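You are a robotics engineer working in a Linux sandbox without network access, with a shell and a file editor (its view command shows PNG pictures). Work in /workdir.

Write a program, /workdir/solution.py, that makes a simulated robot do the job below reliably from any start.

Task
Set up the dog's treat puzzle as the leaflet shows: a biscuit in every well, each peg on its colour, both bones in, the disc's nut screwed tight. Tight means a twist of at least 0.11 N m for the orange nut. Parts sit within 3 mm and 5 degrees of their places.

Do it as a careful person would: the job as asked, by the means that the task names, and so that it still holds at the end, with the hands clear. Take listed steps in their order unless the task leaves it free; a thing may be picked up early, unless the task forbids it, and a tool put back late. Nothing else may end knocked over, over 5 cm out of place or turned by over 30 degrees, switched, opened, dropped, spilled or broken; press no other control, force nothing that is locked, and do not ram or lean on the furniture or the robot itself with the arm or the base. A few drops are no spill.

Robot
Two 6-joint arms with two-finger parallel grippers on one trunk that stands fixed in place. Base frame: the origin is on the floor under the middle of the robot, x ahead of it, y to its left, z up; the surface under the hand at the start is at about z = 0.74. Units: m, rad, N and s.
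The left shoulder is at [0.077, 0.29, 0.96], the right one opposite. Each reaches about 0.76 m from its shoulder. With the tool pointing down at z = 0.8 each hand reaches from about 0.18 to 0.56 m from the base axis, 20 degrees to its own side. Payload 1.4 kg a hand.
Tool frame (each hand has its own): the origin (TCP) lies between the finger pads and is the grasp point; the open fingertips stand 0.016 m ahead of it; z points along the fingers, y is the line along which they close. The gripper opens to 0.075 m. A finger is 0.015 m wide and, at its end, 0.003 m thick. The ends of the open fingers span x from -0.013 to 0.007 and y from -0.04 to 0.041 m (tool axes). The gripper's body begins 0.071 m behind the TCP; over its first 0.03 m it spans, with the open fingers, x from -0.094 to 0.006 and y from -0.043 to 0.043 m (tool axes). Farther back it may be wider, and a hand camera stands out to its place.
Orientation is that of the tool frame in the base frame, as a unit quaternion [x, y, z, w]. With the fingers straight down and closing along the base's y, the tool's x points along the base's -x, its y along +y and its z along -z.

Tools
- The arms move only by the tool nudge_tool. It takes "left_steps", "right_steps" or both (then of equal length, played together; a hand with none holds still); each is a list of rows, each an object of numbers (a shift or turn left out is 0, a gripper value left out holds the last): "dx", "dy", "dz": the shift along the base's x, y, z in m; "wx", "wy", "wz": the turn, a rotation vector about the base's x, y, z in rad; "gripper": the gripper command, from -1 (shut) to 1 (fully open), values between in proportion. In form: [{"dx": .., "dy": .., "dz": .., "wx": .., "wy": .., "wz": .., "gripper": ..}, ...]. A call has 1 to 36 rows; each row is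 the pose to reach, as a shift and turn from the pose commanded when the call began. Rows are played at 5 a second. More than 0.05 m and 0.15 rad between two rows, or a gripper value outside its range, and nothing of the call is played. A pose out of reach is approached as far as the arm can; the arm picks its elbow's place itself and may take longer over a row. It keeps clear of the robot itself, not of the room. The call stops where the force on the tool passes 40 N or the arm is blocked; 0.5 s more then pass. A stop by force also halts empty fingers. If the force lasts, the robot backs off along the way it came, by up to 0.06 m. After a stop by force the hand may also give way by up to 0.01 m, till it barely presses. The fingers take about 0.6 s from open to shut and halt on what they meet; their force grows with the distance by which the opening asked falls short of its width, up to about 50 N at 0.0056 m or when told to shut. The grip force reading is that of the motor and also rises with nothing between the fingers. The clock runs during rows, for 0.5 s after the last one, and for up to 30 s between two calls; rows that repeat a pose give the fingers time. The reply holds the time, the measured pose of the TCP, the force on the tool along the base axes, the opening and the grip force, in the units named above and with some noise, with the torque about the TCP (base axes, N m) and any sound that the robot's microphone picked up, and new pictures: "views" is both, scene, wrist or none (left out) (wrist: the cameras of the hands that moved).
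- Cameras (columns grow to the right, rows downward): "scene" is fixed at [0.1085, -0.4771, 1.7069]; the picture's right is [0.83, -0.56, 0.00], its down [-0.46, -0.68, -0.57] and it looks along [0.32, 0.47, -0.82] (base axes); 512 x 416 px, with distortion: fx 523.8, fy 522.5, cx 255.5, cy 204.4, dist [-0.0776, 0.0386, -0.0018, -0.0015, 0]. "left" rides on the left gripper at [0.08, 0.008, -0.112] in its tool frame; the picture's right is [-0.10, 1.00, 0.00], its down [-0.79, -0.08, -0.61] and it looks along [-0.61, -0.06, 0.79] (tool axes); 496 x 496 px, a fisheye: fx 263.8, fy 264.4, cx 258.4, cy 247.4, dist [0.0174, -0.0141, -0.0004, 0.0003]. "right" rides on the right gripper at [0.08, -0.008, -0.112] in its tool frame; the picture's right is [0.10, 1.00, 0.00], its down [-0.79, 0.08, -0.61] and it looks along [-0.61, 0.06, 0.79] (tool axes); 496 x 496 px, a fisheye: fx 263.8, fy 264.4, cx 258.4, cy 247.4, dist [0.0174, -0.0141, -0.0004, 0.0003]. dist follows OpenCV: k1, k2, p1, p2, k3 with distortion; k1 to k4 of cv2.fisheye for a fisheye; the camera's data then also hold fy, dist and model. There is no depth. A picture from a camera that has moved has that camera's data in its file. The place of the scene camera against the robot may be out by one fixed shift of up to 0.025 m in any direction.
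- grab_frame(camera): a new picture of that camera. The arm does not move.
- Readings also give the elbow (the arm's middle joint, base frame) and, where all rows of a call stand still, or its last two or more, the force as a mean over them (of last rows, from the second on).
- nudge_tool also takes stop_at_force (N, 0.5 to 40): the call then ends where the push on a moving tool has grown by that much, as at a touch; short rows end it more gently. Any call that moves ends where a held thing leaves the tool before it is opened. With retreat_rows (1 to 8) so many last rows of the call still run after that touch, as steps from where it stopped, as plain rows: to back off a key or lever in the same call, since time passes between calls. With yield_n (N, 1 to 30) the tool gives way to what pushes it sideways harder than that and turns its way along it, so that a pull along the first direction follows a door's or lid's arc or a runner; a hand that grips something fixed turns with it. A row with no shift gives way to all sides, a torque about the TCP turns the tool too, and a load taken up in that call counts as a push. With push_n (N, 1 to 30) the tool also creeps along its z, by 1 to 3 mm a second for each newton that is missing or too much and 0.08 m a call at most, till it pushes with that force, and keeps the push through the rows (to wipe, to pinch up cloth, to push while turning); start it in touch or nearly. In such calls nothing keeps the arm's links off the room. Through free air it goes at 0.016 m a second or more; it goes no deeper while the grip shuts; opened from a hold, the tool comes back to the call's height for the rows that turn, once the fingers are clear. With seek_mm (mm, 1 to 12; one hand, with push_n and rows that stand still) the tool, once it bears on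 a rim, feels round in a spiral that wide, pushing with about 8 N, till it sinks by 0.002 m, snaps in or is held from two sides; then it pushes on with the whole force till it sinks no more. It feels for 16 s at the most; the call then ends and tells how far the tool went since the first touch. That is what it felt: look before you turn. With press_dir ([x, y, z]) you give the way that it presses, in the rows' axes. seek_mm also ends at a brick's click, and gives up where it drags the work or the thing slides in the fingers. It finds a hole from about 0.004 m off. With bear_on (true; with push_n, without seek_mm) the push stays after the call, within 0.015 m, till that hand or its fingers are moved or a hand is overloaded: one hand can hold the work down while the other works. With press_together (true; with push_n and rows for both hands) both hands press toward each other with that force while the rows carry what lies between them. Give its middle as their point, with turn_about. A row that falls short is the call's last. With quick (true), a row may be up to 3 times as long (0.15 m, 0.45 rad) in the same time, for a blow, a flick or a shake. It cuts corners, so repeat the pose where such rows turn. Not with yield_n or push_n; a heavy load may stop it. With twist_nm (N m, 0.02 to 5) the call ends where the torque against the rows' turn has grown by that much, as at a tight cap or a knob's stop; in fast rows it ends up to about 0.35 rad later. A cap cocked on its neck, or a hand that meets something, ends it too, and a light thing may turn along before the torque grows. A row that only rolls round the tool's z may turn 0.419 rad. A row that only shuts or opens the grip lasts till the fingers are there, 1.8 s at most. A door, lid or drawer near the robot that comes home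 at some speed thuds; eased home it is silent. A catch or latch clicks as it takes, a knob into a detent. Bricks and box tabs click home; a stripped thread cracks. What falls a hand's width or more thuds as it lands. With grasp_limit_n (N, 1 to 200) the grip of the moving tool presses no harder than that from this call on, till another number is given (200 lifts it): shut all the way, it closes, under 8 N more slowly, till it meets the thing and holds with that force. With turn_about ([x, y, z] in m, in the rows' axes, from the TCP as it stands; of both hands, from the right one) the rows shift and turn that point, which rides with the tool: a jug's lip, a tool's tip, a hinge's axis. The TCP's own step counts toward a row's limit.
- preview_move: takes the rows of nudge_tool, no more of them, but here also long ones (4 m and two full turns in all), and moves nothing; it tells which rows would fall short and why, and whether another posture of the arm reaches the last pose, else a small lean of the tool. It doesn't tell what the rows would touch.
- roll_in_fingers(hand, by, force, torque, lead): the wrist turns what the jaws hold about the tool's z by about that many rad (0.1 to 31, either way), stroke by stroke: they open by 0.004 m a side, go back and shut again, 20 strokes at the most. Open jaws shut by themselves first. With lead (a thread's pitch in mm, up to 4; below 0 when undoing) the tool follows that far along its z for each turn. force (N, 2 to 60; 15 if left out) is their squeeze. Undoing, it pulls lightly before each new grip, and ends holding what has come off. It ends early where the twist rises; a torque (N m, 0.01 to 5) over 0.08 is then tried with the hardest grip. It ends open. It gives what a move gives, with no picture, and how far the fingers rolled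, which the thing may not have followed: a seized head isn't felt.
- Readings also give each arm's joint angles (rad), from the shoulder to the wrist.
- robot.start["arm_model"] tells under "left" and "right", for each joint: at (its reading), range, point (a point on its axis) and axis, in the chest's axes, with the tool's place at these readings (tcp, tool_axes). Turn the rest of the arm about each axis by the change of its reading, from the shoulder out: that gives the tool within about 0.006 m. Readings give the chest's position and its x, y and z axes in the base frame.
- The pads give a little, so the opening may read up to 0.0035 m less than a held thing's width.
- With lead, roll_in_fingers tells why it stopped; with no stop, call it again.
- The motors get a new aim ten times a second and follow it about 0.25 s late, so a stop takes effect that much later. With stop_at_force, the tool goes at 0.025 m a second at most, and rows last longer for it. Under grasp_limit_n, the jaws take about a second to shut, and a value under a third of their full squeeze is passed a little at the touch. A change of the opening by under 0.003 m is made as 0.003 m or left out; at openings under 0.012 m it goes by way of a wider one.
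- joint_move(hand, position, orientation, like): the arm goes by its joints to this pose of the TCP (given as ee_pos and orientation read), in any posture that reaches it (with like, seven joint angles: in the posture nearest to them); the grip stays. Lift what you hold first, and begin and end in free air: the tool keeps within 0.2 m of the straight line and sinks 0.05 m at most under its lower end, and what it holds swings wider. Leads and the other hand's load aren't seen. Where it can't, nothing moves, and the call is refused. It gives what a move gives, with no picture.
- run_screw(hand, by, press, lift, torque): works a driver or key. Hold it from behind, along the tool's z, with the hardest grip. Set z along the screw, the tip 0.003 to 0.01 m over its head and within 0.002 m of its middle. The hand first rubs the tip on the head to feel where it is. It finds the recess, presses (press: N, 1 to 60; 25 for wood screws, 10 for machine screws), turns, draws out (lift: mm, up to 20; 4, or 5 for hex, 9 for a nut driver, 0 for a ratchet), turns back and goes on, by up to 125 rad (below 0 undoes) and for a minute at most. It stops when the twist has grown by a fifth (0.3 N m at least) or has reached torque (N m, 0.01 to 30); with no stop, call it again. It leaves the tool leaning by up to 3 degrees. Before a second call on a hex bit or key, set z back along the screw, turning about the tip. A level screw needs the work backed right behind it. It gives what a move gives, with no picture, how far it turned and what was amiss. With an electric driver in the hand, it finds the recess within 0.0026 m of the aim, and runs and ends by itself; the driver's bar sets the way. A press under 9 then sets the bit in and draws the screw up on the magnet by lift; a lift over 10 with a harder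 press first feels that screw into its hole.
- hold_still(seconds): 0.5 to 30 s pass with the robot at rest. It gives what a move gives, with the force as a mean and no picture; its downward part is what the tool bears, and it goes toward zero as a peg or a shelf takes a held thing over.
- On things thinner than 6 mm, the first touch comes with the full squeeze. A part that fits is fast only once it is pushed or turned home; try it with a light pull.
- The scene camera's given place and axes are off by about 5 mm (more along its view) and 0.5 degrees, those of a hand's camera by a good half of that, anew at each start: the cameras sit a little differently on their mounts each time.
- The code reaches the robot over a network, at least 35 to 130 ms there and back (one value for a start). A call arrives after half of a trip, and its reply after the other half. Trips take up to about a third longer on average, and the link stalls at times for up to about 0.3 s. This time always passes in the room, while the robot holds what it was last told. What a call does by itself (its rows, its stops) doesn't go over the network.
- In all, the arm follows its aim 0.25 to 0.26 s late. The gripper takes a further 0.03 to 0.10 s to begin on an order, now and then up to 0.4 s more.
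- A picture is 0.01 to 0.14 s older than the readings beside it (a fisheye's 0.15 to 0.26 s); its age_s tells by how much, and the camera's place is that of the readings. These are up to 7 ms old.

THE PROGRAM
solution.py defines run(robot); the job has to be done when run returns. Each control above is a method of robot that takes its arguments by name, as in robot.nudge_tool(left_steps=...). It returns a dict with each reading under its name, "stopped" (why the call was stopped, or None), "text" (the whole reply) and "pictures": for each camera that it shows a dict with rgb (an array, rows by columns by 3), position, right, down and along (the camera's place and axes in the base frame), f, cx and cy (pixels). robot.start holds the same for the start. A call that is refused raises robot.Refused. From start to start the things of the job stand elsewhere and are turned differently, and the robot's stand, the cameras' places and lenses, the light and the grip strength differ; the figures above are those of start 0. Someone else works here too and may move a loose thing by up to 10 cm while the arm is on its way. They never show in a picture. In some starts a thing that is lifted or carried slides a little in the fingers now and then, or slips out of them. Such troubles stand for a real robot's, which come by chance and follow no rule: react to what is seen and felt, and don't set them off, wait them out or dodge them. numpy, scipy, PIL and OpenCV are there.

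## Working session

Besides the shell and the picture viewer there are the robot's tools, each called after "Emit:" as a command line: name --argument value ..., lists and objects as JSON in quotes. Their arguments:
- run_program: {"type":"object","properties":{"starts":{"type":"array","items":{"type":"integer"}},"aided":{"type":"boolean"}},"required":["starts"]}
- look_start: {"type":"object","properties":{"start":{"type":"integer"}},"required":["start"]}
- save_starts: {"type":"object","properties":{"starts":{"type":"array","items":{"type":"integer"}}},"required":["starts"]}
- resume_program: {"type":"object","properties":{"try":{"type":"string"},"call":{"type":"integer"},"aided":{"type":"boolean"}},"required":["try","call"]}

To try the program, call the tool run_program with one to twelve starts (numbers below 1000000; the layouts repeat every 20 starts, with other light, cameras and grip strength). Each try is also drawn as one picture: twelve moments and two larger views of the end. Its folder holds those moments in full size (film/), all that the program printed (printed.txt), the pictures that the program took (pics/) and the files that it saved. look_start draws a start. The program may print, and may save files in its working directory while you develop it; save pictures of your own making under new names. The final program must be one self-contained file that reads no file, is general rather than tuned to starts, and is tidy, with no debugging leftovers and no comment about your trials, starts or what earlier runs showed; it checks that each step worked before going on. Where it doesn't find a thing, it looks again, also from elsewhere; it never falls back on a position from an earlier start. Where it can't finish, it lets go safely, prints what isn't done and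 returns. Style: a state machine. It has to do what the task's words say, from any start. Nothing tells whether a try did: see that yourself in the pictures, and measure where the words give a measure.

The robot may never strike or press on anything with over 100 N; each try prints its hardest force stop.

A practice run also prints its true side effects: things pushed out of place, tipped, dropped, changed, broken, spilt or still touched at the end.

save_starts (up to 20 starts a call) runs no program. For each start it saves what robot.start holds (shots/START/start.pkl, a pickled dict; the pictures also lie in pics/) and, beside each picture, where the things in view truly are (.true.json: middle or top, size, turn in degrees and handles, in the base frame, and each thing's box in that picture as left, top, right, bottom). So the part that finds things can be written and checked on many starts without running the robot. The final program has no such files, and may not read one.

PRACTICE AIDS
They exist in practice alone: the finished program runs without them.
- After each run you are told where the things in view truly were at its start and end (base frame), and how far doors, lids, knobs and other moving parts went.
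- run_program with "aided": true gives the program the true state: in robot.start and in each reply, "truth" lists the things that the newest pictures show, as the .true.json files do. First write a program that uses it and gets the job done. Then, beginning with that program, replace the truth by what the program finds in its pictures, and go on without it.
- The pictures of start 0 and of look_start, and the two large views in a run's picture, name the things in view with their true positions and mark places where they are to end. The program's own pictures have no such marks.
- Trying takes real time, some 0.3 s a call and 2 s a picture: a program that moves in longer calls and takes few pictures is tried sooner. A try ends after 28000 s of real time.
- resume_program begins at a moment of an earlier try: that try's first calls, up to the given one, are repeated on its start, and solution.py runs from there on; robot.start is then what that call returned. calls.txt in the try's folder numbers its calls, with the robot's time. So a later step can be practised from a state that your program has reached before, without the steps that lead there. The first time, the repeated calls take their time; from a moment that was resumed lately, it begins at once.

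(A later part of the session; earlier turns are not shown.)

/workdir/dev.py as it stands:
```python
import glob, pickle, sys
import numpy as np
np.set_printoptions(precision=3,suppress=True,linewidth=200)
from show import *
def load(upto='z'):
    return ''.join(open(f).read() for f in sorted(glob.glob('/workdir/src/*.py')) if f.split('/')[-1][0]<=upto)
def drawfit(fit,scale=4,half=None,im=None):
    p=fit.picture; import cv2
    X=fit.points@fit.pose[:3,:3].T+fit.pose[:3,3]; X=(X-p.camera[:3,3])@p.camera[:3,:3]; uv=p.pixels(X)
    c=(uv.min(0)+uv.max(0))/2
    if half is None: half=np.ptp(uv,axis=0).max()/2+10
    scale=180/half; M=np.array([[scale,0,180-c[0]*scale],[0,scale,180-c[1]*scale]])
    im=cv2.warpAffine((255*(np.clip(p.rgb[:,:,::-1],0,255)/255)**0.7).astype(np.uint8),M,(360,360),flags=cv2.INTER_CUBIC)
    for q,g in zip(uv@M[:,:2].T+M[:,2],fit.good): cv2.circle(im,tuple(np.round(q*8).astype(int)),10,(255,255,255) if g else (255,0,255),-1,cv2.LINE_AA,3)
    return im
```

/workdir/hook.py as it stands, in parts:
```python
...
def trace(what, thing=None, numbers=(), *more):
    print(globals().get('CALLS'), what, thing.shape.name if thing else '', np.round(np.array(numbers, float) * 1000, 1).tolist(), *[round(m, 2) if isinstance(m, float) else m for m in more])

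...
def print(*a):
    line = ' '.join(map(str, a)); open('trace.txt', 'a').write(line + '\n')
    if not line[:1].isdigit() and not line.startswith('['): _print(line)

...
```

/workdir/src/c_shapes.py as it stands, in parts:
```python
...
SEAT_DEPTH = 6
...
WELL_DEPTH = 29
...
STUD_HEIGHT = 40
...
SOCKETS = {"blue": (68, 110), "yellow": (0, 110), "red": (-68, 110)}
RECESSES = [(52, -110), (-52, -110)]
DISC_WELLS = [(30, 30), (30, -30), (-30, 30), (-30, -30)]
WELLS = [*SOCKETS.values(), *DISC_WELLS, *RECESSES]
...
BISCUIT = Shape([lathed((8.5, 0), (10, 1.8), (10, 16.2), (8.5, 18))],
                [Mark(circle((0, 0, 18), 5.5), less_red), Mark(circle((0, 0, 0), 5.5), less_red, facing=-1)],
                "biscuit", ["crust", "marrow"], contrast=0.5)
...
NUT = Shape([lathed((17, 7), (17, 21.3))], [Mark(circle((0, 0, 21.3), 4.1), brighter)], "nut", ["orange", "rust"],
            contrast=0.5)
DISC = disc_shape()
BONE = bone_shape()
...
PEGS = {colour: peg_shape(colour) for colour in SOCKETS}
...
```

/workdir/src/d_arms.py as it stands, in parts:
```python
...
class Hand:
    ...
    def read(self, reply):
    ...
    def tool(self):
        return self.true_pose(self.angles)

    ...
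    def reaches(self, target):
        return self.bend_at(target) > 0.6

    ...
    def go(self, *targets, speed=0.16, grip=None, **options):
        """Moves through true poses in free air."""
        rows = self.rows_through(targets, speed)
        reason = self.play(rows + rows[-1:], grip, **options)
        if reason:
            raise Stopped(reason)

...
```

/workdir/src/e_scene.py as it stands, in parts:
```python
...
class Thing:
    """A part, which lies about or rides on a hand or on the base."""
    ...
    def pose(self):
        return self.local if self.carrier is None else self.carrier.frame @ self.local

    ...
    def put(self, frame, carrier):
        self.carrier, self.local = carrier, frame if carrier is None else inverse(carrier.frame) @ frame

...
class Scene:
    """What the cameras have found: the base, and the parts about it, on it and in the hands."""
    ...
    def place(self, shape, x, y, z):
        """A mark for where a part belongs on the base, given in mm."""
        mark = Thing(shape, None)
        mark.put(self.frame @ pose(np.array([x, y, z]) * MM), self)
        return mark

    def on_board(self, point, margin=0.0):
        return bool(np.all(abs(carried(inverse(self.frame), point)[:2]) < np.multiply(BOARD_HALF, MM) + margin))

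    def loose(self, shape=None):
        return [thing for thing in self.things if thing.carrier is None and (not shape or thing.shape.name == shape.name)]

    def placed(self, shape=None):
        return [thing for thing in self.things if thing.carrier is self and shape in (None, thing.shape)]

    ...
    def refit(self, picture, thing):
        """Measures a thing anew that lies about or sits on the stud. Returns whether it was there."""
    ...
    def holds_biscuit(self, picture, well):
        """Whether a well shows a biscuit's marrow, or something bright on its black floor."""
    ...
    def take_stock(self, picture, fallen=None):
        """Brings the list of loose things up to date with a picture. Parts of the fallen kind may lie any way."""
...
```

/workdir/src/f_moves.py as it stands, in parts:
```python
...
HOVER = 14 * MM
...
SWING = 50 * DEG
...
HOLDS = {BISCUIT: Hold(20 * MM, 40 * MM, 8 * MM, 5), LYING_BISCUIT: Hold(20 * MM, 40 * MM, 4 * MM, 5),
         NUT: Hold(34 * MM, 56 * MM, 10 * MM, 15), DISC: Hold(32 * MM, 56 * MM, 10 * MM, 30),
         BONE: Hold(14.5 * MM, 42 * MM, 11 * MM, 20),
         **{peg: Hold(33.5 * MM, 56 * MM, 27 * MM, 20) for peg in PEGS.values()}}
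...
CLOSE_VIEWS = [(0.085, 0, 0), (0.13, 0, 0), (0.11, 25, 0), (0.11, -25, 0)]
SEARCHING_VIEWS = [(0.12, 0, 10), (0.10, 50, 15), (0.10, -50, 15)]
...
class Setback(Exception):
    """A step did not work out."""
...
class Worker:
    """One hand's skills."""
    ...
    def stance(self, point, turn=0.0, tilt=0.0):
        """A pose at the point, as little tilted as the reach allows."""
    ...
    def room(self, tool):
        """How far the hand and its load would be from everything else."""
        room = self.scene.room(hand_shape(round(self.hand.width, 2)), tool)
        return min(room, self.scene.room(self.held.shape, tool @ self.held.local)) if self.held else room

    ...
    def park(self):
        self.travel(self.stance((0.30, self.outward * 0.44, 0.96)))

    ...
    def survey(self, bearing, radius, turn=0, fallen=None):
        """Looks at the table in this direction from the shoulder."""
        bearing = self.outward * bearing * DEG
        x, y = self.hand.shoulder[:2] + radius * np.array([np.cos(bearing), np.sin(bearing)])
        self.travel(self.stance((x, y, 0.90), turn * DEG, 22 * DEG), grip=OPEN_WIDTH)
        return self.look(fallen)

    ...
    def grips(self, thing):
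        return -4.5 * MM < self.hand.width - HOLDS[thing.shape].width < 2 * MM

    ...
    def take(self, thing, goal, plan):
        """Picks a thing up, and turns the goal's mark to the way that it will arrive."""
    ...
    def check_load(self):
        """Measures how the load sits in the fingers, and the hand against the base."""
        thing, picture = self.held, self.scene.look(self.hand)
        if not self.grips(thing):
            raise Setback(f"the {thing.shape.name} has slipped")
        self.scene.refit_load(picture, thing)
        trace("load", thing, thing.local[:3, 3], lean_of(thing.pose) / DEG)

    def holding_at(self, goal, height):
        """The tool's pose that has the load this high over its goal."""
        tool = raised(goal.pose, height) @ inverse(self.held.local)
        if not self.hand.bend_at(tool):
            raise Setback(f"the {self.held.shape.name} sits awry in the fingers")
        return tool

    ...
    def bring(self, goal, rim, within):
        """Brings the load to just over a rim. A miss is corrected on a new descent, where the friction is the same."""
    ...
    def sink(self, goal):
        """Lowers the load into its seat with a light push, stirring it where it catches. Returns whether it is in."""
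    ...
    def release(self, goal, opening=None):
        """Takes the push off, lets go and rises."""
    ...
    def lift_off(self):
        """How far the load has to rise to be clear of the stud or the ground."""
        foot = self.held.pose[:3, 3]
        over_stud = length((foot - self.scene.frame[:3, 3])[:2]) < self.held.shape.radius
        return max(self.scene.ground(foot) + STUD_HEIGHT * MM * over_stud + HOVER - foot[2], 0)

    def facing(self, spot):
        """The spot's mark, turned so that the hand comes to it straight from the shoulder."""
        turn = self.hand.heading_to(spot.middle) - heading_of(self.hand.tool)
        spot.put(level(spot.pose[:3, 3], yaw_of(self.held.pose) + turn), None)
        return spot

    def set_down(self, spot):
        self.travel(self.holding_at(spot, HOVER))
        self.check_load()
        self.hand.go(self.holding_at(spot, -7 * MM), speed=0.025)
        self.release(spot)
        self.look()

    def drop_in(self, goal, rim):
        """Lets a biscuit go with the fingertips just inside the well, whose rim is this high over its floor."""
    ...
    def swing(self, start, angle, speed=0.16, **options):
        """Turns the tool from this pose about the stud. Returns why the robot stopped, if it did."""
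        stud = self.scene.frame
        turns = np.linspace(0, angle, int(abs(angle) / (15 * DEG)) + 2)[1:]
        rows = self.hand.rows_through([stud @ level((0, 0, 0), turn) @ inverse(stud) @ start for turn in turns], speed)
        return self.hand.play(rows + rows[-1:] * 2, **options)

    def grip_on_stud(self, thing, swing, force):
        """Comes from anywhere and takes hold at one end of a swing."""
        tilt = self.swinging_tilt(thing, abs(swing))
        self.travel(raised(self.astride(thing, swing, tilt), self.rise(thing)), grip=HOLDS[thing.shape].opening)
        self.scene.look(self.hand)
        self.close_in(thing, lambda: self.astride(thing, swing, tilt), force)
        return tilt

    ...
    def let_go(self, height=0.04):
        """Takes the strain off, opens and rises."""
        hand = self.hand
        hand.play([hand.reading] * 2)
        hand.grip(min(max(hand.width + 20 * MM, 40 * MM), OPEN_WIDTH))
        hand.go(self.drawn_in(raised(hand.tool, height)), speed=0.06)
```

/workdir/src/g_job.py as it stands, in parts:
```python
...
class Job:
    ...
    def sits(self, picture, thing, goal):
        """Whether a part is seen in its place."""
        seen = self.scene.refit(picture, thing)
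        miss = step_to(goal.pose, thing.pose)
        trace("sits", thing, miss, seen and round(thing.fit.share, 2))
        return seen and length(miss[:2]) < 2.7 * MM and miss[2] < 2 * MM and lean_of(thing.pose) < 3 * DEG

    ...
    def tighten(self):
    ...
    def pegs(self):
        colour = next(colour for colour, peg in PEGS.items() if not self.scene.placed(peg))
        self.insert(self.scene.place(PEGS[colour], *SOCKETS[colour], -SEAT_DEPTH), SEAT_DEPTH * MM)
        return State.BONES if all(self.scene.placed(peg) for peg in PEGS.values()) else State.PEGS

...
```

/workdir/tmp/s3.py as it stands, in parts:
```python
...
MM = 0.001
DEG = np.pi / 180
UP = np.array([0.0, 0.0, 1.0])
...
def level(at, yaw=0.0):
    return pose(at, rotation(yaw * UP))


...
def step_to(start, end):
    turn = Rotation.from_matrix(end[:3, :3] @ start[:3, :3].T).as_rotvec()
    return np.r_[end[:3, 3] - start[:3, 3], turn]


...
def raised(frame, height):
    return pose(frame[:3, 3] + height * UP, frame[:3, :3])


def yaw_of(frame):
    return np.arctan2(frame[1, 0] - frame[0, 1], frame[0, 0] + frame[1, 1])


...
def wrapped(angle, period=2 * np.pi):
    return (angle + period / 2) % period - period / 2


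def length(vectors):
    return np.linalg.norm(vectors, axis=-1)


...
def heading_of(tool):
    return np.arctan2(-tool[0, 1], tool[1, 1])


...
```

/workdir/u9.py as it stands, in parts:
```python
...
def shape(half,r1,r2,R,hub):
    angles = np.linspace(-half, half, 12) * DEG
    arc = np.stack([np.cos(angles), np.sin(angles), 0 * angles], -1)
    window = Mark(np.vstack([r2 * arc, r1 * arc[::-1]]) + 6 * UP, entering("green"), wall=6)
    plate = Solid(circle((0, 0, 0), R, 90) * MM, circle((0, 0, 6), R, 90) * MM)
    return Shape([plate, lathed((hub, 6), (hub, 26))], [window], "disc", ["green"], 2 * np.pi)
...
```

```bash
cd /workdir && cat src/g_job.py; cat hook.py; cat ds.py
```

```text
# ---------------------------------------------------------------- the job

DISC_YAW = -90 * DEG
NUT_SEAT = 26
NUT_START = 33
PITCH = 1.25 * MM
SEATING_TWIST = 0.15
FINAL_TWIST = 0.22
STROKES_ALLOWED = 45
RELAY_SPOTS = [(x, y) for x in (0.365, 0.335) for y in (0.0, 0.05, -0.05, 0.1, 0.15)]
SEARCHES = [((-35, -10, 15), 0.46), ((-50, -25, 0, 30), 0.36), ((-20, 5, 30), 0.53)]
WELL_ORDER = [*RECESSES, *SOCKETS.values(), *DISC_WELLS]
SETBACKS_ALLOWED = 12

State = enum.Enum("State", "CALIBRATE BISCUITS DISC ALIGN NUT TIGHTEN PEGS BONES INSPECT CLEAR DONE")

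TASKS = {State.CALIBRATE: "finding the base", State.BISCUITS: "a biscuit in every well", State.DISC: "the disc on its stud",
         State.ALIGN: "the disc's window toward the bones", State.NUT: "the nut on the stud",
         State.TIGHTEN: "the nut screwed tight", State.PEGS: "each peg on its colour", State.BONES: "both bones in",
         State.INSPECT: "the last check"}


class Job:
    """The state machine. Each state's method does one piece of work, checks it and names the next state."""

    def __init__(self, robot):
        self.robot, self.scene = robot, Scene()
        self.workers = [Worker(robot, side, self.scene) for side in ("left", "right")]
        self.worker = self.workers[0]
        self.empty_wells = list(WELL_ORDER)

    def run(self):
        state, setbacks = State.CALIBRATE, collections.Counter()
        while state is not State.DONE:
            try:
                trace("state", None, [], state.name)
                state = getattr(self, state.name.lower())()
            except (Setback, Stopped, self.robot.Refused) as trouble:
                print(f"Setback at {TASKS.get(state, 'clearing the hands')}: {trouble}")
                setbacks[state] += 1
                self.recover()
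                if setbacks[state] > SETBACKS_ALLOWED:
                    print("Not done:", "; ".join(task for other, task in TASKS.items() if other.value >= state.value))
                    state = State.DONE if state is State.CLEAR else State.CLEAR

    # ---- shared steps

    def use(self, worker):
        """Only one arm is over the table at a time."""
        if worker is not self.worker:
            self.worker.park()
            self.worker = worker
        return worker

    def nearest(self, point):
        return self.use(min(self.workers, key=lambda worker: length(worker.hand.shoulder - point)))

    def find(self, shape):
        """The loose parts of this kind. If none is known, the hands look about."""
        for bearings, radius in SEARCHES:
            for worker in sorted(self.workers, key=lambda worker: worker is not self.worker):
                for bearing in bearings:
                    if self.scene.loose(shape):
                        return self.scene.loose(shape)
                    self.use(worker).survey([bearing], radius)
        raise Setback(f"no {shape.name} was found")

    def free_spot(self, thing):
        """A place on the table between the arms with room round it."""
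        spots = [level((x, y, self.scene.table)) for x, y in RELAY_SPOTS]
        return Thing(thing.shape, max(spots, key=lambda spot: min(self.scene.room(thing.shape, spot, thing), 35 * MM)))

    def easiest(self, things, goal, rise, swing=0.0):
        """The best plan for bringing one of these things to the goal, with its worker and thing."""
        for thing in sorted(things, key=lambda thing: length(thing.pose[:3, 3] - goal.pose[:3, 3])):
            options = [(worker.plan(thing, goal.pose, rise, swing), worker, thing) for worker in self.workers]
            options = [option for option in options if option[0]]
            if options:
                return min(options, key=lambda option: option[0].cost)
        return None

    def fetch(self, goal, rise, swing=0.0):
        """Gets a part into a hand that reaches its goal, by way of the table if no one hand can do it."""
        option = self.easiest(self.find(goal.shape), goal, rise, swing)
        if not option:
            spot = self.free_spot(goal)
            self.pick(self.easiest(self.find(goal.shape), spot, HOVER), spot).set_down(spot)
            option = self.easiest(self.find(goal.shape), goal, rise, swing)
        return self.pick(option, goal)

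    def pick(self, option, goal):
        if not option:
            self.scene.things = [thing for thing in self.scene.things if thing not in self.scene.loose(goal.shape)]
            raise Setback(f"no hand can take the {goal.shape.name}")
        plan, worker, thing = option
        trace("plan", thing, thing.pose[:3, 3], worker.hand.side, np.round(np.array(plan[1:]) / DEG).tolist())
        self.use(worker).take(thing, goal, plan)
        return worker

    def sits(self, picture, thing, goal):
        """Whether a part is seen in its place."""
        seen = self.scene.refit(picture, thing)
        miss = step_to(goal.pose, thing.pose)
        trace("sits", thing, miss, seen and round(thing.fit.share, 2))
        return seen and length(miss[:2]) < 2.7 * MM and miss[2] < 2 * MM and lean_of(thing.pose) < 3 * DEG

    def insert(self, goal, rim):
        """Brings a part to its seat, which lies this deep under a rim, and checks it from above."""
        worker = self.fetch(goal, rim + HOVER)
        thing = worker.held
        worker.bring(goal, rim + 8 * MM, 1 * MM)
        if rim > SEAT_DEPTH * MM:
            worker.sink(goal, rim - SEAT_DEPTH * MM)
        worker.sink(goal)
        worker.release(goal)
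        if not any(self.sits(picture, thing, goal) for picture in worker.views_of(goal.pose[:3, 3])):
            thing.put(thing.pose, None)
            raise Setback(f"the {thing.shape.name} is not in its place")

    def recover(self):
        """Sets down what the hand still holds, opens it and looks at what lies under it."""
        worker = self.worker
        try:
            if worker.held and worker.grips(worker.held):
                worker.hand.go(worker.drawn_in(raised(worker.hand.tool, worker.lift_off())), speed=0.04)
                worker.set_down(worker.facing(self.free_spot(worker.held)))
                return
        except (Setback, Stopped, self.robot.Refused) as trouble:
            print(f"Setback while setting down: {trouble}")
        try:
            if worker.held:
                self.scene.things.remove(worker.held)
            worker.let_go()
            worker.look()
        except (Setback, Stopped, self.robot.Refused) as trouble:
            print(f"Setback while letting go: {trouble}")

    # ---- the states

    def calibrate(self):
        for worker, bearings in zip(self.workers, ((-10, 15, 40), (-35, -10, 15))):
            self.use(worker).calibrate()
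            worker.survey(bearings)
        return State.BISCUITS

    def biscuits(self):
        well = self.empty_wells[0]
        goal = self.scene.place(BISCUIT, *well, -WELL_DEPTH)
        worker = self.fetch(goal, WELL_DEPTH * MM + HOVER)
        worker.drop_in(goal, (WELL_DEPTH - SEAT_DEPTH * (well not in DISC_WELLS)) * MM)
        if not any(self.scene.holds_biscuit(picture, well) for picture in worker.views_of(goal.pose[:3, 3])):
            raise Setback("the biscuit is not in its well")
        self.empty_wells.remove(well)
        return State.BISCUITS if self.empty_wells else State.DISC

    def disc(self):
        self.insert(self.scene.place(DISC, 0, 0, 0), STUD_HEIGHT * MM)
        return State.ALIGN

    def align(self):
        disc = self.scene.placed(DISC)[0]
        worker = self.nearest(disc.middle)
        for _ in range(5):
            if not any(self.scene.refit(picture, disc) for picture in worker.views_of(disc.middle, close=False)):
                raise Setback("the disc is not seen")
            angle = np.clip(wrapped(DISC_YAW - yaw_of(disc.local)), -2 * SWING, 2 * SWING)
            trace("align", disc, [], angle / DEG, round(disc.fit.share, 2))
            if abs(angle) < 1.5 * DEG:
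                return State.NUT
            worker.grip_on_stud(disc, -angle / 2, HOLDS[DISC].force)
            before = heading_of(worker.hand.tool)
            worker.swing(worker.hand.tool, angle)
            disc.local = level((0, 0, 0), yaw_of(disc.local) + heading_of(worker.hand.tool) - before)
            worker.let_go()
        raise Setback("the disc does not turn into place")

    def nut(self):
        goal = self.scene.place(NUT, 0, 0, NUT_START)
        worker = self.fetch(goal, HOVER, SWING)
        hand, nut = worker.hand, worker.held
        for _ in range(3):
            worker.bring(goal, 7 * MM, 0.8 * MM)
            start = worker.holding_at(goal, -8 * MM)
            hand.go(start, speed=0.02)
            worker.check_load()
            trace("nut on", nut, step_to(goal.pose, nut.pose), hand.force.tolist())
            worker.swing(start, -2 * SWING)
            down = hand.tool
            hand.go(raised(down, 12 * MM), speed=0.03)
            trace("pull", nut, step_to(down, hand.tool), hand.force.tolist())
            if step_to(down, hand.tool)[2] < 3.5 * MM:
                nut.put(goal.pose, self.scene)
                hand.go(down, speed=0.03)
                worker.let_go()
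                return State.TIGHTEN
        raise Setback("the nut does not catch the thread")

    def tighten(self):
        nut = self.scene.placed(NUT)[0]
        worker = self.nearest(nut.middle)
        tilt = worker.grip_on_stud(nut, SWING, RUNNING_GRIP)
        idle_twists = []
        for stroke in range(STROKES_ALLOWED):
            stopped = worker.swing(worker.astride(nut, SWING, tilt), -2 * SWING, twist_nm=SEATING_TWIST)
            trace("stroke", nut, [nut.local[2, 3]], stroke, worker.hand.twist, worker.hand.width, worker.hand.force.tolist(), (stopped or "")[:70])
            if not stopped:
                idle_twists.append(worker.hand.twist)
                nut.local[2, 3] = max(nut.local[2, 3] - PITCH * SWING / np.pi, NUT_SEAT * MM)
            worker.regrip(nut, tilt, look=stopped or stroke % 4 == 3)
            if stopped:
                friction = max(np.median(idle_twists), 0) if idle_twists else 0.05
                if worker.wind(nut, tilt, friction + FINAL_TWIST):
                    worker.let_go()
                    if nut.local[2, 3] > (NUT_SEAT + 2.5) * MM:
                        raise Setback("the nut binds above its seat")
                    return State.PEGS
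                worker.regrip(nut, tilt, look=True)
        raise Setback("the nut does not get tight")

    def pegs(self):
        colour = next(colour for colour, peg in PEGS.items() if not self.scene.placed(peg))
        self.insert(self.scene.place(PEGS[colour], *SOCKETS[colour], -SEAT_DEPTH), SEAT_DEPTH * MM)
        return State.BONES if all(self.scene.placed(peg) for peg in PEGS.values()) else State.PEGS

    def bones(self):
        goals = [self.scene.place(BONE, *recess, -SEAT_DEPTH) for recess in RECESSES]
        goals = [goal for goal in goals
                 if all(length(bone.middle - goal.middle) > 20 * MM for bone in self.scene.placed(BONE))]
        self.insert(goals[0], SEAT_DEPTH * MM)
        return State.BONES if len(goals) > 1 else State.INSPECT

    def inspect(self):
        return State.CLEAR

    def clear(self):
        self.worker.park()
        return State.DONE


def run(robot):
    Job(robot).run()


# ---- development only: keeps the replies for replay
_run = run
def run(robot):
    import pickle, traceback
    log = []
    def strip(r):
        r = dict(r)
        if r.get('pictures'): r['pictures'] = {k: {a: b for a, b in v.items() if a != 'rgb'} for k, v in r['pictures'].items()}
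        return r
    class Tap:
        start = robot.start
        Refused = robot.Refused
        def __getattr__(self, name):
            def call(**kw):
                try: r = getattr(robot, name)(**kw)
                except robot.Refused as e:
                    log.append((name, kw, {'refused': str(e)})); raise
                log.append((name, kw, strip(r))); globals()['CALLS'] = len(log); globals()['LAST'] = r
                if r.get('truth'): globals()['TRUTH'] = r['truth']
                return r
            return call
    log.append(('start', {}, strip(robot.start)))
    try: _run(Tap())
    finally: pickle.dump(log, open('log.pkl', 'wb')); pickle.dump(SNAPS, open('snaps.pkl', 'wb'))

def trace(what, thing=None, numbers=(), *more):
    print(globals().get('CALLS'), what, thing.shape.name if thing else '', np.round(np.array(numbers, float) * 1000, 1).tolist(), *[round(m, 2) if isinstance(m, float) else m for m in more])

_print = print
_lines = []
def print(*a):
    line = ' '.join(map(str, a)); open('trace.txt', 'a').write(line + '\n')
    if not line[:1].isdigit() and not line.startswith('['): _print(line)

SNAPS = []
def _snap(scene, picture, hand):
    return dict(call=globals().get('CALLS', 0) - 1, side=hand.side, camera=picture.camera, gains=hand.gains, mount=hand.mount, width=hand.width, tool=hand.tool, angles=hand.angles,
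                board=scene.frame, spread=scene.calibration.board_spread(hand), refits=[],
                things=[(t.shape.name, t.pose, None if t.carrier is None else 'board' if t.carrier is scene else 'hand') for t in scene.things])
_look, _refit = Scene.look, Scene.refit
def _look2(self, hand):
    before = hand.camera
    picture = _look(self, hand)
    SNAPS.append(_snap(self, picture, hand)); f = getattr(picture, 'board_fit', None)
    SNAPS[-1].update(before=before, board_fit=f and (f.share, f.count))
    return picture
def _refit2(self, picture, thing, *a, **k):
    import sys
    guess, index = thing.pose, self.things.index(thing) if thing in self.things else -1
    seen = _refit(self, picture, thing, *a, **k)
    if SNAPS: SNAPS[-1]['refits'].append(dict(by=sys._getframe(1).f_code.co_name, name=thing.shape.name, index=index, guess=guess, pose=thing.pose, seen=bool(seen), carrier=None if thing.carrier is None else 'board' if thing.carrier is self else 'hand'))
    return seen
Scene.look, Scene.refit = _look2, _refit2
# snapshots as scenes and pictures, with the current src
from dev import *
from replay import Replay
exec(load('f')); T=[]; trace=lambda *a:T.append(a)
SHAPES={s.name:s for s in (BISCUIT,NUT,DISC,BONE,*PEGS.values())}
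class FakeHand:
    def __init__(s,tool): s.tool=s.frame=tool
_R={}
def snaps(run):
    out=pickle.load(open(f'/workdir/runs/{run}/snaps.pkl','rb'))
    for s in out: s['run']=run
    return out
def build(s):
    R=_R.get(s['run']) or _R.setdefault(s['run'],Replay(s['run']))
    data=R.get(s['call'])['pictures'][s['side']]
    p=Picture(data,s['camera'],s['gains'],[(s['mount'],x) for x in (*finger_solids(s['width']),HAND_BODY)])
    sc=Scene(); sc.calibration.values[-4:]=np.r_[s['board'][:3,3],yaw_of(s['board'])]; h=FakeHand(s['tool'])
    for n,P,c in s['things']:
        t=Thing(SHAPES[n],None); t.put(P,{None:None,'board':sc,'hand':h}[c]); sc.things.append(t)
    return sc,p,h
def tile(p,fits,centre,half,label='',size=400):
    c=p.pixels(carried(inverse(p.camera),centre)); k=size/(2*half); M=np.array([[-k,0,size/2+c[0]*k],[0,-k,size/2+c[1]*k]])
    im=cv2.warpAffine((255*(np.clip(p.rgb[:,:,::-1],0,255)/255)**0.7).astype(np.uint8),M,(size,size),flags=cv2.INTER_CUBIC)
    for f in fits:
        if f is None or not f.share: continue
        for q,g in zip(p.pixels(carried(inverse(p.camera)@f.pose,f.points))@M[:,:2].T+M[:,2],f.good):
            cv2.circle(im,tuple(np.round(q*8).astype(int)),10,((0,255,0) if f.shape.name else (255,255,0)) if g else (255,0,255),-1,cv2.LINE_AA,3)
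    return lab(im,label)
```

```bash
cd /workdir && ls runs shots | head -60; python3 - <<'E'
import json,glob
for s in (0,7,13):
    f=sorted(glob.glob(f'shots/{s}/pics/*scene.true.json') or glob.glob(f'shots/{s}/*scene.true.json'))
    print(f)
    d=json.load(open(f[0]))
    d=d if isinstance(d,list) else d.get('things',d)
    for t in d: print({k:v for k,v in t.items() if k!='box'})
E
```

```text
runs:
002_start0
003_start0
003_start1
003_start2
003_start3
004_start2
004_start5
005_start5
006_start0
006_start15
006_start5
007_start5
008_start15
008_start5
009_start15
010_start0
011_start0
012_start0
013_start0
014_start0
015_start0
016_start0
017_start0
018_start0
019_start0
020_start1
020_start2
020_start3
020_start4
020_start5
020_start6

shots:
0
1
10
11
12
13
14
15
16
17
18
19
2
3
4
5
6
7
8
9
['shots/0/pics/000_scene.true.json']
{'name': 'treat puzzle base', 'centre': [0.53, 0.085, 0.779], 'size': [0.3, 0.22, 0.078], 'yaw': -90.0, 'tilt': 0, 'foot_top_z': [0.74, 0.818]}
{'name': 'dog biscuit', 'centre': [0.437, -0.2, 0.757], 'size': [0.02, 0.02, 0.018], 'yaw': -168.0, 'tilt': 0, 'foot_top_z': [0.748, 0.766]}
{'name': 'dog biscuit', 'centre': [0.449, -0.255, 0.757], 'size': [0.02, 0.02, 0.018], 'yaw': -128.0, 'tilt': 0, 'foot_top_z': [0.748, 0.766]}
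{'name': 'dog biscuit', 'centre': [0.46, -0.31, 0.757], 'size': [0.02, 0.02, 0.018], 'yaw': -88.0, 'tilt': 0, 'foot_top_z': [0.748, 0.766]}
{'name': 'dog biscuit', 'centre': [0.49, -0.192, 0.757], 'size': [0.02, 0.02, 0.018], 'yaw': -48.0, 'tilt': 0, 'foot_top_z': [0.748, 0.766]}
{'name': 'dog biscuit', 'centre': [0.501, -0.247, 0.757], 'size': [0.02, 0.02, 0.018], 'yaw': -8.0, 'tilt': 0, 'foot_top_z': [0.748, 0.766]}
{'name': 'dog biscuit', 'centre': [0.513, -0.302, 0.757], 'size': [0.02, 0.02, 0.018], 'yaw': 32.0, 'tilt': 0, 'foot_top_z': [0.748, 0.766]}
{'name': 'dog biscuit', 'centre': [0.542, -0.184, 0.757], 'size': [0.02, 0.02, 0.018], 'yaw': 72.0, 'tilt': 0, 'foot_top_z': [0.748, 0.766]}
{'name': 'dog biscuit', 'centre': [0.554, -0.239, 0.757], 'size': [0.02, 0.02, 0.018], 'yaw': 112.0, 'tilt': 0, 'foot_top_z': [0.748, 0.766]}
{'name': 'dog biscuit', 'centre': [0.565, -0.293, 0.757], 'size': [0.02, 0.02, 0.018], 'yaw': 152.0, 'tilt': 0, 'foot_top_z': [0.748, 0.766]}
{'name': 'red peg', 'centre': [0.462, 0.368, 0.769], 'size': [0.047, 0.047, 0.042], 'yaw': -168.0, 'tilt': 0, 'foot_top_z': [0.748, 0.79]}
{'name': 'yellow peg', 'centre': [0.449, 0.433, 0.769], 'size': [0.047, 0.047, 0.042], 'yaw': -168.0, 'tilt': 0, 'foot_top_z': [0.748, 0.79]}
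{'name': 'blue peg', 'centre': [0.476, 0.303, 0.769], 'size': [0.047, 0.047, 0.042], 'yaw': -168.0, 'tilt': 0, 'foot_top_z': [0.748, 0.79]}
{'name': 'bone lid', 'centre': [0.632, -0.154, 0.76], 'size': [0.046, 0.078, 0.024], 'yaw': -78.0, 'tilt': 0, 'foot_top_z': [0.748, 0.772]}
{'name': 'bone lid', 'centre': [0.647, -0.228, 0.76], 'size': [0.046, 0.078, 0.024], 'yaw': -78.0, 'tilt': 0, 'foot_top_z': [0.748, 0.772]}
{'name': 'green disc', 'centre': [0.609, 0.399, 0.761], 'size': [0.14, 0.14, 0.026], 'yaw': -138.0, 'tilt': 0, 'foot_top_z': [0.748, 0.774]}
['shots/7/pics/000_scene.true.json']
{'name': 'treat puzzle base', 'centre': [0.53, 0.085, 0.779], 'size': [0.3, 0.22, 0.078], 'yaw': -90.0, 'tilt': 0, 'foot_top_z': [0.74, 0.818]}
{'name': 'dog biscuit', 'centre': [0.443, -0.196, 0.757], 'size': [0.02, 0.02, 0.018], 'yaw': -166.0, 'tilt': 0, 'foot_top_z': [0.748, 0.766]}
{'name': 'dog biscuit', 'centre': [0.457, -0.25, 0.757], 'size': [0.02, 0.02, 0.018], 'yaw': -126.0, 'tilt': 0, 'foot_top_z': [0.748, 0.766]}
{'name': 'dog biscuit', 'centre': [0.471, -0.304, 0.757], 'size': [0.02, 0.02, 0.018], 'yaw': -86.0, 'tilt': 0, 'foot_top_z': [0.748, 0.766]}
{'name': 'dog biscuit', 'centre': [0.495, -0.185, 0.757], 'size': [0.02, 0.02, 0.018], 'yaw': -46.0, 'tilt': 0, 'foot_top_z': [0.748, 0.766]}
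{'name': 'dog biscuit', 'centre': [0.509, -0.24, 0.757], 'size': [0.02, 0.02, 0.018], 'yaw': -6.0, 'tilt': 0, 'foot_top_z': [0.748, 0.766]}
{'name': 'dog biscuit', 'centre': [0.523, -0.294, 0.757], 'size': [0.02, 0.02, 0.018], 'yaw': 34.0, 'tilt': 0, 'foot_top_z': [0.748, 0.766]}
{'name': 'dog biscuit', 'centre': [0.547, -0.175, 0.757], 'size': [0.02, 0.02, 0.018], 'yaw': 74.0, 'tilt': 0, 'foot_top_z': [0.748, 0.766]}
{'name': 'dog biscuit', 'centre': [0.561, -0.229, 0.757], 'size': [0.02, 0.02, 0.018], 'yaw': 114.0, 'tilt': 0, 'foot_top_z': [0.748, 0.766]}
{'name': 'dog biscuit', 'centre': [0.575, -0.284, 0.757], 'size': [0.02, 0.02, 0.018], 'yaw': 154.0, 'tilt': 0, 'foot_top_z': [0.748, 0.766]}
{'name': 'red peg', 'centre': [0.462, 0.368, 0.769], 'size': [0.047, 0.047, 0.042], 'yaw': -168.0, 'tilt': 0, 'foot_top_z': [0.748, 0.79]}
{'name': 'yellow peg', 'centre': [0.449, 0.433, 0.769], 'size': [0.047, 0.047, 0.042], 'yaw': -168.0, 'tilt': 0, 'foot_top_z': [0.748, 0.79]}
{'name': 'blue peg', 'centre': [0.476, 0.303, 0.769], 'size': [0.047, 0.047, 0.042], 'yaw': -168.0, 'tilt': 0, 'foot_top_z': [0.748, 0.79]}
{'name': 'bone lid', 'centre': [0.636, -0.142, 0.76], 'size': [0.046, 0.078, 0.024], 'yaw': -76.0, 'tilt': 0, 'foot_top_z': [0.748, 0.772]}
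{'name': 'bone lid', 'centre': [0.654, -0.215, 0.76], 'size': [0.046, 0.078, 0.024], 'yaw': -76.0, 'tilt': 0, 'foot_top_z': [0.748, 0.772]}
{'name': 'green disc', 'centre': [0.609, 0.399, 0.761], 'size': [0.14, 0.14, 0.026], 'yaw': -138.0, 'tilt': 0, 'foot_top_z': [0.748, 0.774]}
['shots/13/pics/000_scene.true.json']
{'name': 'treat puzzle base', 'centre': [0.53, 0.085, 0.779], 'size': [0.3, 0.22, 0.078], 'yaw': -90.0, 'tilt': 0, 'foot_top_z': [0.74, 0.818]}
{'name': 'dog biscuit', 'centre': [0.435, -0.208, 0.757], 'size': [0.02, 0.02, 0.018], 'yaw': -170.0, 'tilt': 0, 'foot_top_z': [0.748, 0.766]}
{'name': 'dog biscuit', 'centre': [0.445, -0.263, 0.757], 'size': [0.02, 0.02, 0.018], 'yaw': -130.0, 'tilt': 0, 'foot_top_z': [0.748, 0.766]}
{'name': 'dog biscuit', 'centre': [0.455, -0.318, 0.757], 'size': [0.02, 0.02, 0.018], 'yaw': -90.0, 'tilt': 0, 'foot_top_z': [0.748, 0.766]}
{'name': 'dog biscuit', 'centre': [0.488, -0.201, 0.757], 'size': [0.02, 0.02, 0.018], 'yaw': -50.0, 'tilt': 0, 'foot_top_z': [0.748, 0.766]}
{'name': 'dog biscuit', 'centre': [0.498, -0.256, 0.757], 'size': [0.02, 0.02, 0.018], 'yaw': -10.0, 'tilt': 0, 'foot_top_z': [0.748, 0.766]}
{'name': 'dog biscuit', 'centre': [0.508, -0.311, 0.757], 'size': [0.02, 0.02, 0.018], 'yaw': 30.0, 'tilt': 0, 'foot_top_z': [0.748, 0.766]}
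{'name': 'dog biscuit', 'centre': [0.54, -0.195, 0.757], 'size': [0.02, 0.02, 0.018], 'yaw': 70.0, 'tilt': 0, 'foot_top_z': [0.748, 0.766]}
{'name': 'dog biscuit', 'centre': [0.55, -0.25, 0.757], 'size': [0.02, 0.02, 0.018], 'yaw': 110.0, 'tilt': 0, 'foot_top_z': [0.748, 0.766]}
{'name': 'dog biscuit', 'centre': [0.56, -0.305, 0.757], 'size': [0.02, 0.02, 0.018], 'yaw': 150.0, 'tilt': 0, 'foot_top_z': [0.748, 0.766]}
{'name': 'red peg', 'centre': [0.462, 0.379, 0.769], 'size': [0.047, 0.047, 0.042], 'yaw': -167.0, 'tilt': 0, 'foot_top_z': [0.748, 0.79]}
{'name': 'yellow peg', 'centre': [0.447, 0.443, 0.769], 'size': [0.047, 0.047, 0.042], 'yaw': -167.0, 'tilt': 0, 'foot_top_z': [0.748, 0.79]}
{'name': 'blue peg', 'centre': [0.477, 0.314, 0.769], 'size': [0.047, 0.047, 0.042], 'yaw': -167.0, 'tilt': 0, 'foot_top_z': [0.748, 0.79]}
{'name': 'bone lid', 'centre': [0.631, -0.168, 0.76], 'size': [0.046, 0.078, 0.024], 'yaw': -80.0, 'tilt': 0, 'foot_top_z': [0.748, 0.772]}
{'name': 'bone lid', 'centre': [0.644, -0.242, 0.76], 'size': [0.046, 0.078, 0.024], 'yaw': -80.0, 'tilt': 0, 'foot_top_z': [0.748, 0.772]}
{'name': 'green disc', 'centre': [0.608, 0.413, 0.761], 'size': [0.14, 0.14, 0.026], 'yaw': -137.0, 'tilt': 0, 'foot_top_z': [0.748, 0.774]}
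```

View /workdir/start0/pics/000_scene.png

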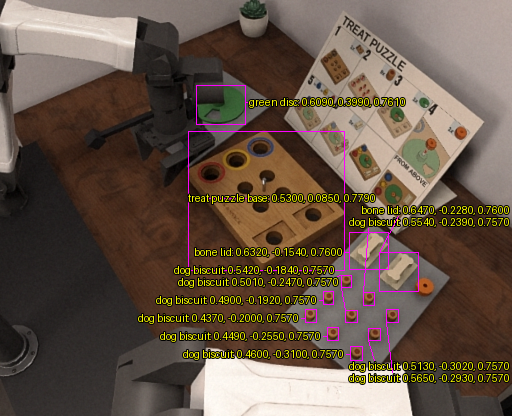

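```bash
cd /workdir && cat ed.py && grep -e plan runs/020_start4/trace.txt && python3 - <<'E'
from ed import *
f='src/g_job.py'
s=open(f).read()
head='''

# ---------------------------------------------------------------- the job

DISC_YAW = -90 * DEG
NUT_SEAT = 26
NUT_START = 33
PITCH = 1.25 * MM
SEATING_TWIST = 0.15
FINAL_TWIST = 0.22
STROKES_ALLOWED = 45
SETBACKS_ALLOWED = 12

PEG_SEATS = [(PEGS[colour], *socket, -SEAT_DEPTH) for colour, socket in SOCKETS.items()]
BONE_SEATS = [(BONE, *recess, -SEAT_DEPTH) for recess in RECESSES]

# Places on the table that both hands reach.
RELAY_SPOTS = [(x, y) for x in (0.365, 0.335) for y in (0.0, 0.05, -0.05, 0.1, 0.15)]

# Looks at the table: the bearing from the shoulder, outward in degrees, and the distance.
FIRST_LOOKS = {"left": [(-10, 0.46), (15, 0.46), (40, 0.46)], "right": [(-35, 0.46), (-10, 0.46), (15, 0.46)]}
SEARCHES = [(-35, 0.46), (-10, 0.46), (15, 0.46), (40, 0.46), (30, 0.32), (0, 0.32), (-30, 0.32), (-55, 0.34),
            (-25, 0.55), (0, 0.55), (25, 0.55)]

State = enum.Enum("State", "CALIBRATE BISCUITS DISC ALIGN NUT TIGHTEN PEGS BONES INSPECT CLEAR DONE")

TASKS = {State.CALIBRATE: "finding the base", State.BISCUITS: "a biscuit in every well",
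         State.DISC: "the disc on its stud", State.ALIGN: "the disc's window toward the bones",
         State.NUT: "the nut on the stud", State.TIGHTEN: "the nut screwed tight",
         State.PEGS: "each peg on its colour", State.BONES: "both bones in", State.INSPECT: "the last check",
         State.CLEAR: "the hands clear"}


class Job:
    """The state machine. Each state's method does one piece of work, checks it and names the next state."""

    def __init__(self, robot):
        self.scene = Scene()
        self.troubles = (Setback, Stopped, robot.Refused)
        self.workers = [Worker(robot, side, self.scene) for side in ("left", "right")]
        self.worker = self.workers[0]
        self.empty_wells = list(WELLS)
        self.sought, self.retrying = None, False

    def run(self):
        state, setbacks = State.CALIBRATE, collections.Counter()
        while state is not State.DONE:
            try:
                trace("state", None, [], state.name)
                state = getattr(self, state.name.lower())()
                self.retrying = False
            except self.troubles as trouble:
                print(f"Setback at {TASKS[state]}: {trouble}")
                self.recover()
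                self.retrying = True
                setbacks[state] += 1
                if setbacks[state] > SETBACKS_ALLOWED:
                    left = [task for other, task in TASKS.items() if state.value <= other.value < State.CLEAR.value]
                    print("Not done:", "; ".join(left) or TASKS[state])
                    state = State.CLEAR if left else State.DONE

    def recover(self):
        """Sets down what the hand still holds. Otherwise opens it and looks from several sides at what is under it."""
        worker, scene = self.worker, self.scene
        try:
            if worker.held and worker.grips(worker.held):
                worker.lift_off()
                worker.set_down(worker.facing(self.free_spot(worker.held)))
                return
        except self.troubles as trouble:
            print(f"Setback while setting down: {trouble}")
        try:
            if worker.held:
                scene.things.remove(worker.held)
            worker.let_go()
            if self.sought:
                for picture in worker.views_of(worker.hand.tool[:3, 3], SEARCHING_VIEWS):
                    scene.take_stock(picture, self.sought)
        except self.troubles as trouble:
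            print(f"Setback while letting go: {trouble}")

    # ---- shared steps

    def use(self, worker):
        """Only one arm is over the table at a time."""
        if worker is not self.worker:
            self.worker.park()
            self.worker = worker
        return worker

    def nearest(self, point):
        return self.use(min(self.workers, key=lambda worker: length(worker.hand.shoulder - point)))

    def find(self, shape, wanted=1):
        """The loose parts of this kind. While too few are known, the hands look about."""
        for worker in sorted(self.workers, key=lambda worker: worker is not self.worker):
            for bearing, distance in SEARCHES:
                if len(self.scene.loose(shape)) < wanted:
                    self.use(worker).survey(bearing, distance, shape)
        if wanted and not self.scene.loose(shape):
            raise Setback(f"no {shape.name} was found")
        return self.scene.loose(shape)

    def free_spot(self, thing):
        """A place on the table between the arms with room round it."""
        spots = [level((x, y, self.scene.table)) for x, y in RELAY_SPOTS]
        return Thing(thing.shape, max(spots, key=lambda spot: min(self.scene.room(thing.shape, spot, thing), 35 * MM)))

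    def easiest(self, goal, rise, swing=0.0):
        """The best plan for bringing a loose part to the goal, with its worker and part. Those on the base go first."""
        def remoteness(thing):
            return length(thing.middle - goal.middle) - self.scene.on_board(thing.middle)

        for thing in sorted(self.find(goal.shape), key=remoteness):
            options = [(worker.plan(thing, goal.pose, rise, swing), worker, thing) for worker in self.workers]
            options = [option for option in options if option[0]]
            if options:
                return min(options, key=lambda option: option[0].cost)
        return None

    def fetch(self, goal, rise, swing=0.0):
        """Gets a part into a hand that reaches its goal, by way of the table if no one hand can do it."""
        self.sought = goal.shape
        option = self.easiest(goal, rise, swing)
        if not option:
            spot = self.free_spot(goal)
            self.pick(self.easiest(spot, HOVER), spot).set_down(spot)
            option = self.easiest(goal, rise, swing)
        return self.pick(option, goal)

    def pick(self, option, goal):
        if not option:
            self.scene.things = [thing for thing in self.scene.things if thing not in self.scene.loose(goal.shape)]
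            raise Setback(f"no hand can take the {goal.shape.name}")
        plan, worker, thing = option
        trace("plan", thing, thing.pose[:3, 3], worker.hand.side, np.round(np.array(plan[1:]) / DEG).tolist())
        self.use(worker).take(thing, goal, plan)
        return worker

    def views_of(self, point, views=CLOSE_VIEWS):
        """Pictures of a place on the base, by the hand at work if that reaches it."""
        if not self.worker.hand.reaches(self.worker.stance(point + 0.1 * UP, drawn_in=False)):
            self.nearest(point)
        return self.worker.views_of(point, views)

    def filled(self, well):
        """Whether most looks from different sides show a biscuit in a well."""
        pictures = self.views_of(self.scene.place(BISCUIT, *well, 0).middle, CLOSE_VIEWS[1:])
        return sum(self.scene.holds_biscuit(picture, well) for picture in pictures) > 1

    def confirm(self, goal):
        """Whether a part is seen in this place. If it is not, what was thought to be there counts as loose."""
        scene = self.scene
        thing = scene.at(goal) or Thing(goal.shape, goal.pose)
        if not any(scene.sits(picture, thing, goal) for picture in self.views_of(goal.middle)):
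            thing.put(thing.pose, None)
            return False
        if thing not in scene.things:
            scene.things.append(thing)
        return True

    def vacant(self, seats):
        goals = [self.scene.place(*seat) for seat in seats]
        return [goal for goal in goals if self.scene.at(goal) not in self.scene.placed()]

    def insert(self, goal, rim):
        """Brings a part to its seat, which lies this deep under a rim, and checks it from above."""
        if self.retrying and self.confirm(goal):
            return
        worker = self.fetch(goal, rim + HOVER)
        for _ in range(3):
            worker.bring(goal, rim, 1 * MM)
            if worker.sink(goal):
                break
            worker.lift_off()
        else:
            raise Setback(f"the {goal.shape.name} does not go in")
        worker.release(goal)
        if not self.confirm(goal):
            raise Setback(f"the {goal.shape.name} is not in its place")

    def disc_error(self):
        """How far the disc has yet to turn."""
        disc = self.scene.placed(DISC)[0]
        if not any(self.scene.refit(picture, disc) for picture in self.views_of(disc.middle, CLOSE_VIEWS[1:])):
            raise Setback("the disc is not seen")
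        trace("align", disc, [], wrapped(DISC_YAW - yaw_of(disc.local)) / DEG, round(disc.fit.share, 2))
        return wrapped(DISC_YAW - yaw_of(disc.local))

    # ---- the states

    def calibrate(self):
        for worker in self.workers:
            self.use(worker).calibrate()
            for bearing, distance in FIRST_LOOKS[worker.hand.side]:
                worker.survey(bearing, distance)
        return State.BISCUITS

    def biscuits(self):
        """The farthest well comes first, so that no biscuit is carried over a full one."""
        scene = self.scene
        if self.retrying and len(scene.loose(BISCUIT)) < len(self.empty_wells):
            self.empty_wells = [well for well in self.empty_wells if not self.filled(well)]
            self.find(BISCUIT, len(self.empty_wells))
        if not self.empty_wells:
            return State.DISC
        supply = np.median([biscuit.middle for biscuit in self.find(BISCUIT)], 0)
        well = max(self.empty_wells, key=lambda well: length(scene.place(BISCUIT, *well, 0).middle - supply))
        goal = scene.place(BISCUIT, *well, -WELL_DEPTH)
        worker = self.fetch(goal, WELL_DEPTH * MM + HOVER)
        worker.drop_in(goal, (WELL_DEPTH - SEAT_DEPTH * (well not in DISC_WELLS)) * MM)
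        if not any(scene.holds_biscuit(picture, well) for picture in self.views_of(goal.middle)):
            raise Setback("the biscuit is not in its well")
        self.empty_wells.remove(well)
        return State.BISCUITS

    def disc(self):
        self.insert(self.scene.place(DISC, 0, 0, 0), STUD_HEIGHT * MM)
        return State.ALIGN

    def align(self):
        disc = self.scene.placed(DISC)[0]
        worker = self.nearest(disc.middle)
        for _ in range(5):
            angle = np.clip(self.disc_error(), -2 * SWING, 2 * SWING)
            if abs(angle) < 1.5 * DEG:
                return State.NUT
            worker.grip_on_stud(disc, -angle / 2, HOLDS[DISC].force)
            before = heading_of(worker.hand.tool)
            worker.swing(worker.hand.tool, angle)
            disc.local = level((0, 0, 0), yaw_of(disc.local) + heading_of(worker.hand.tool) - before)
            worker.let_go()
        raise Setback("the disc does not turn into place")

    def nut(self):
        """Gives the nut its first turn. A light pull tells whether it has caught the thread."""
        goal = self.scene.place(NUT, 0, 0, NUT_START)
        if self.retrying and self.confirm(goal):
            return State.TIGHTEN
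        worker = self.fetch(goal, HOVER, SWING)
        hand, nut = worker.hand, worker.held
        for _ in range(3):
            worker.bring(goal, (STUD_HEIGHT - NUT_START) * MM, 0.8 * MM)
            start = worker.holding_at(goal, -8 * MM)
            hand.go(start, speed=0.02)
            worker.check_load()
            trace("nut on", nut, step_to(goal.pose, nut.pose), hand.force.tolist())
            worker.swing(start, -2 * SWING)
            down = hand.tool
            hand.go(raised(down, 12 * MM), speed=0.03)
            trace("pull", nut, step_to(down, hand.tool), hand.force.tolist())
            if step_to(down, hand.tool)[2] < 3.5 * MM:
                nut.put(goal.pose, self.scene)
                hand.go(down, speed=0.03)
                worker.let_go()
                return State.TIGHTEN
        raise Setback("the nut does not catch the thread")

'''
tight=s[s.index('    def tighten(self):'):s.index('    def pegs(self):')]
tail='''    def pegs(self):
        for goal in self.vacant(PEG_SEATS):
            self.insert(goal, SEAT_DEPTH * MM)
            return State.PEGS
        return State.BONES

    def bones(self):
        for goal in self.vacant(BONE_SEATS):
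            self.insert(goal, SEAT_DEPTH * MM)
            return State.BONES
        return State.INSPECT

    def inspect(self):
        """Looks once more at everything on the base. A peg or bone that is out of place is put in again."""
        if not all([self.confirm(self.scene.place(*seat)) for seat in BONE_SEATS + PEG_SEATS]):
            return State.PEGS
        if abs(self.disc_error()) > 4.5 * DEG:
            print("Not done:", TASKS[State.ALIGN])
        return State.CLEAR

    def clear(self):
        self.worker.park()
        return State.DONE


def run(robot):
    Job(robot).run()
'''
open(f,'w').write(head+tight+tail)
E
```

```text
def sub(f,a,b,n=1):
    f='/workdir/'+f; s=open(f).read(); assert a in s,(f,a); open(f,'w').write(s.replace(a,b,n))
def between(f,a,b,new):
    f='/workdir/'+f; s=open(f).read(); i=s.index(a); j=s.index(b,i) if b else len(s); open(f,'w').write(s[:i]+new+s[j:])
68 plan biscuit [546.6, -175.9, 748.1] right [14.0, 30.0, 14.0]
93 plan biscuit [492.1, -187.7, 750.9] right [15.0, 10.0, 19.0]
120 plan biscuit [440.7, -196.4, 747.4] left [-53.0, 36.0, 41.0]
148 plan biscuit [454.0, -258.4, 752.0] right [6.0, 10.0, 39.0]
176 plan biscuit [365.9, -0.2, 744.1] left [-44.0, 10.0, 32.0]
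203 plan biscuit [506.8, -243.1, 750.9] right [7.0, 10.0, 37.0]
226 plan biscuit [364.8, -0.7, 744.5] left [-45.0, 10.0, 30.0]
256 plan biscuit [559.3, -235.2, 751.1] right [7.0, 10.0, 37.0]
280 plan biscuit [368.0, 0.3, 745.1] left [-44.0, 18.0, 24.0]
308 plan biscuit [571.1, -290.9, 750.6] right [1.0, 34.0, 34.0]
335 plan biscuit [517.6, -297.8, 752.1] right [0.0, 32.0, 43.0]
361 plan biscuit [465.1, -305.7, 751.4] right [-1.0, 24.0, 39.0]
387 plan disc [613.2, 399.0, 752.7] left [10.0, 24.0, -35.0]
502 plan nut [670.7, -282.2, 748.6] right [22.0, 34.0, 23.0]
532 plan nut [363.1, 0.8, 743.5] left [-45.0, 20.0, 70.0]
693 plan blue peg [480.3, 302.2, 750.6] left [0.0, 22.0, -11.0]
719 plan yellow peg [451.2, 433.6, 751.0] left [19.0, 10.0, -31.0]
748 plan red peg [466.8, 367.0, 750.3] left [9.0, 10.0, -24.0]
785 plan bone [648.9, -152.3, 749.0] right [10.0, 32.0, -10.0]
823 plan bone [655.7, -227.2, 751.2] right [10.0, 30.0, -10.0]
```

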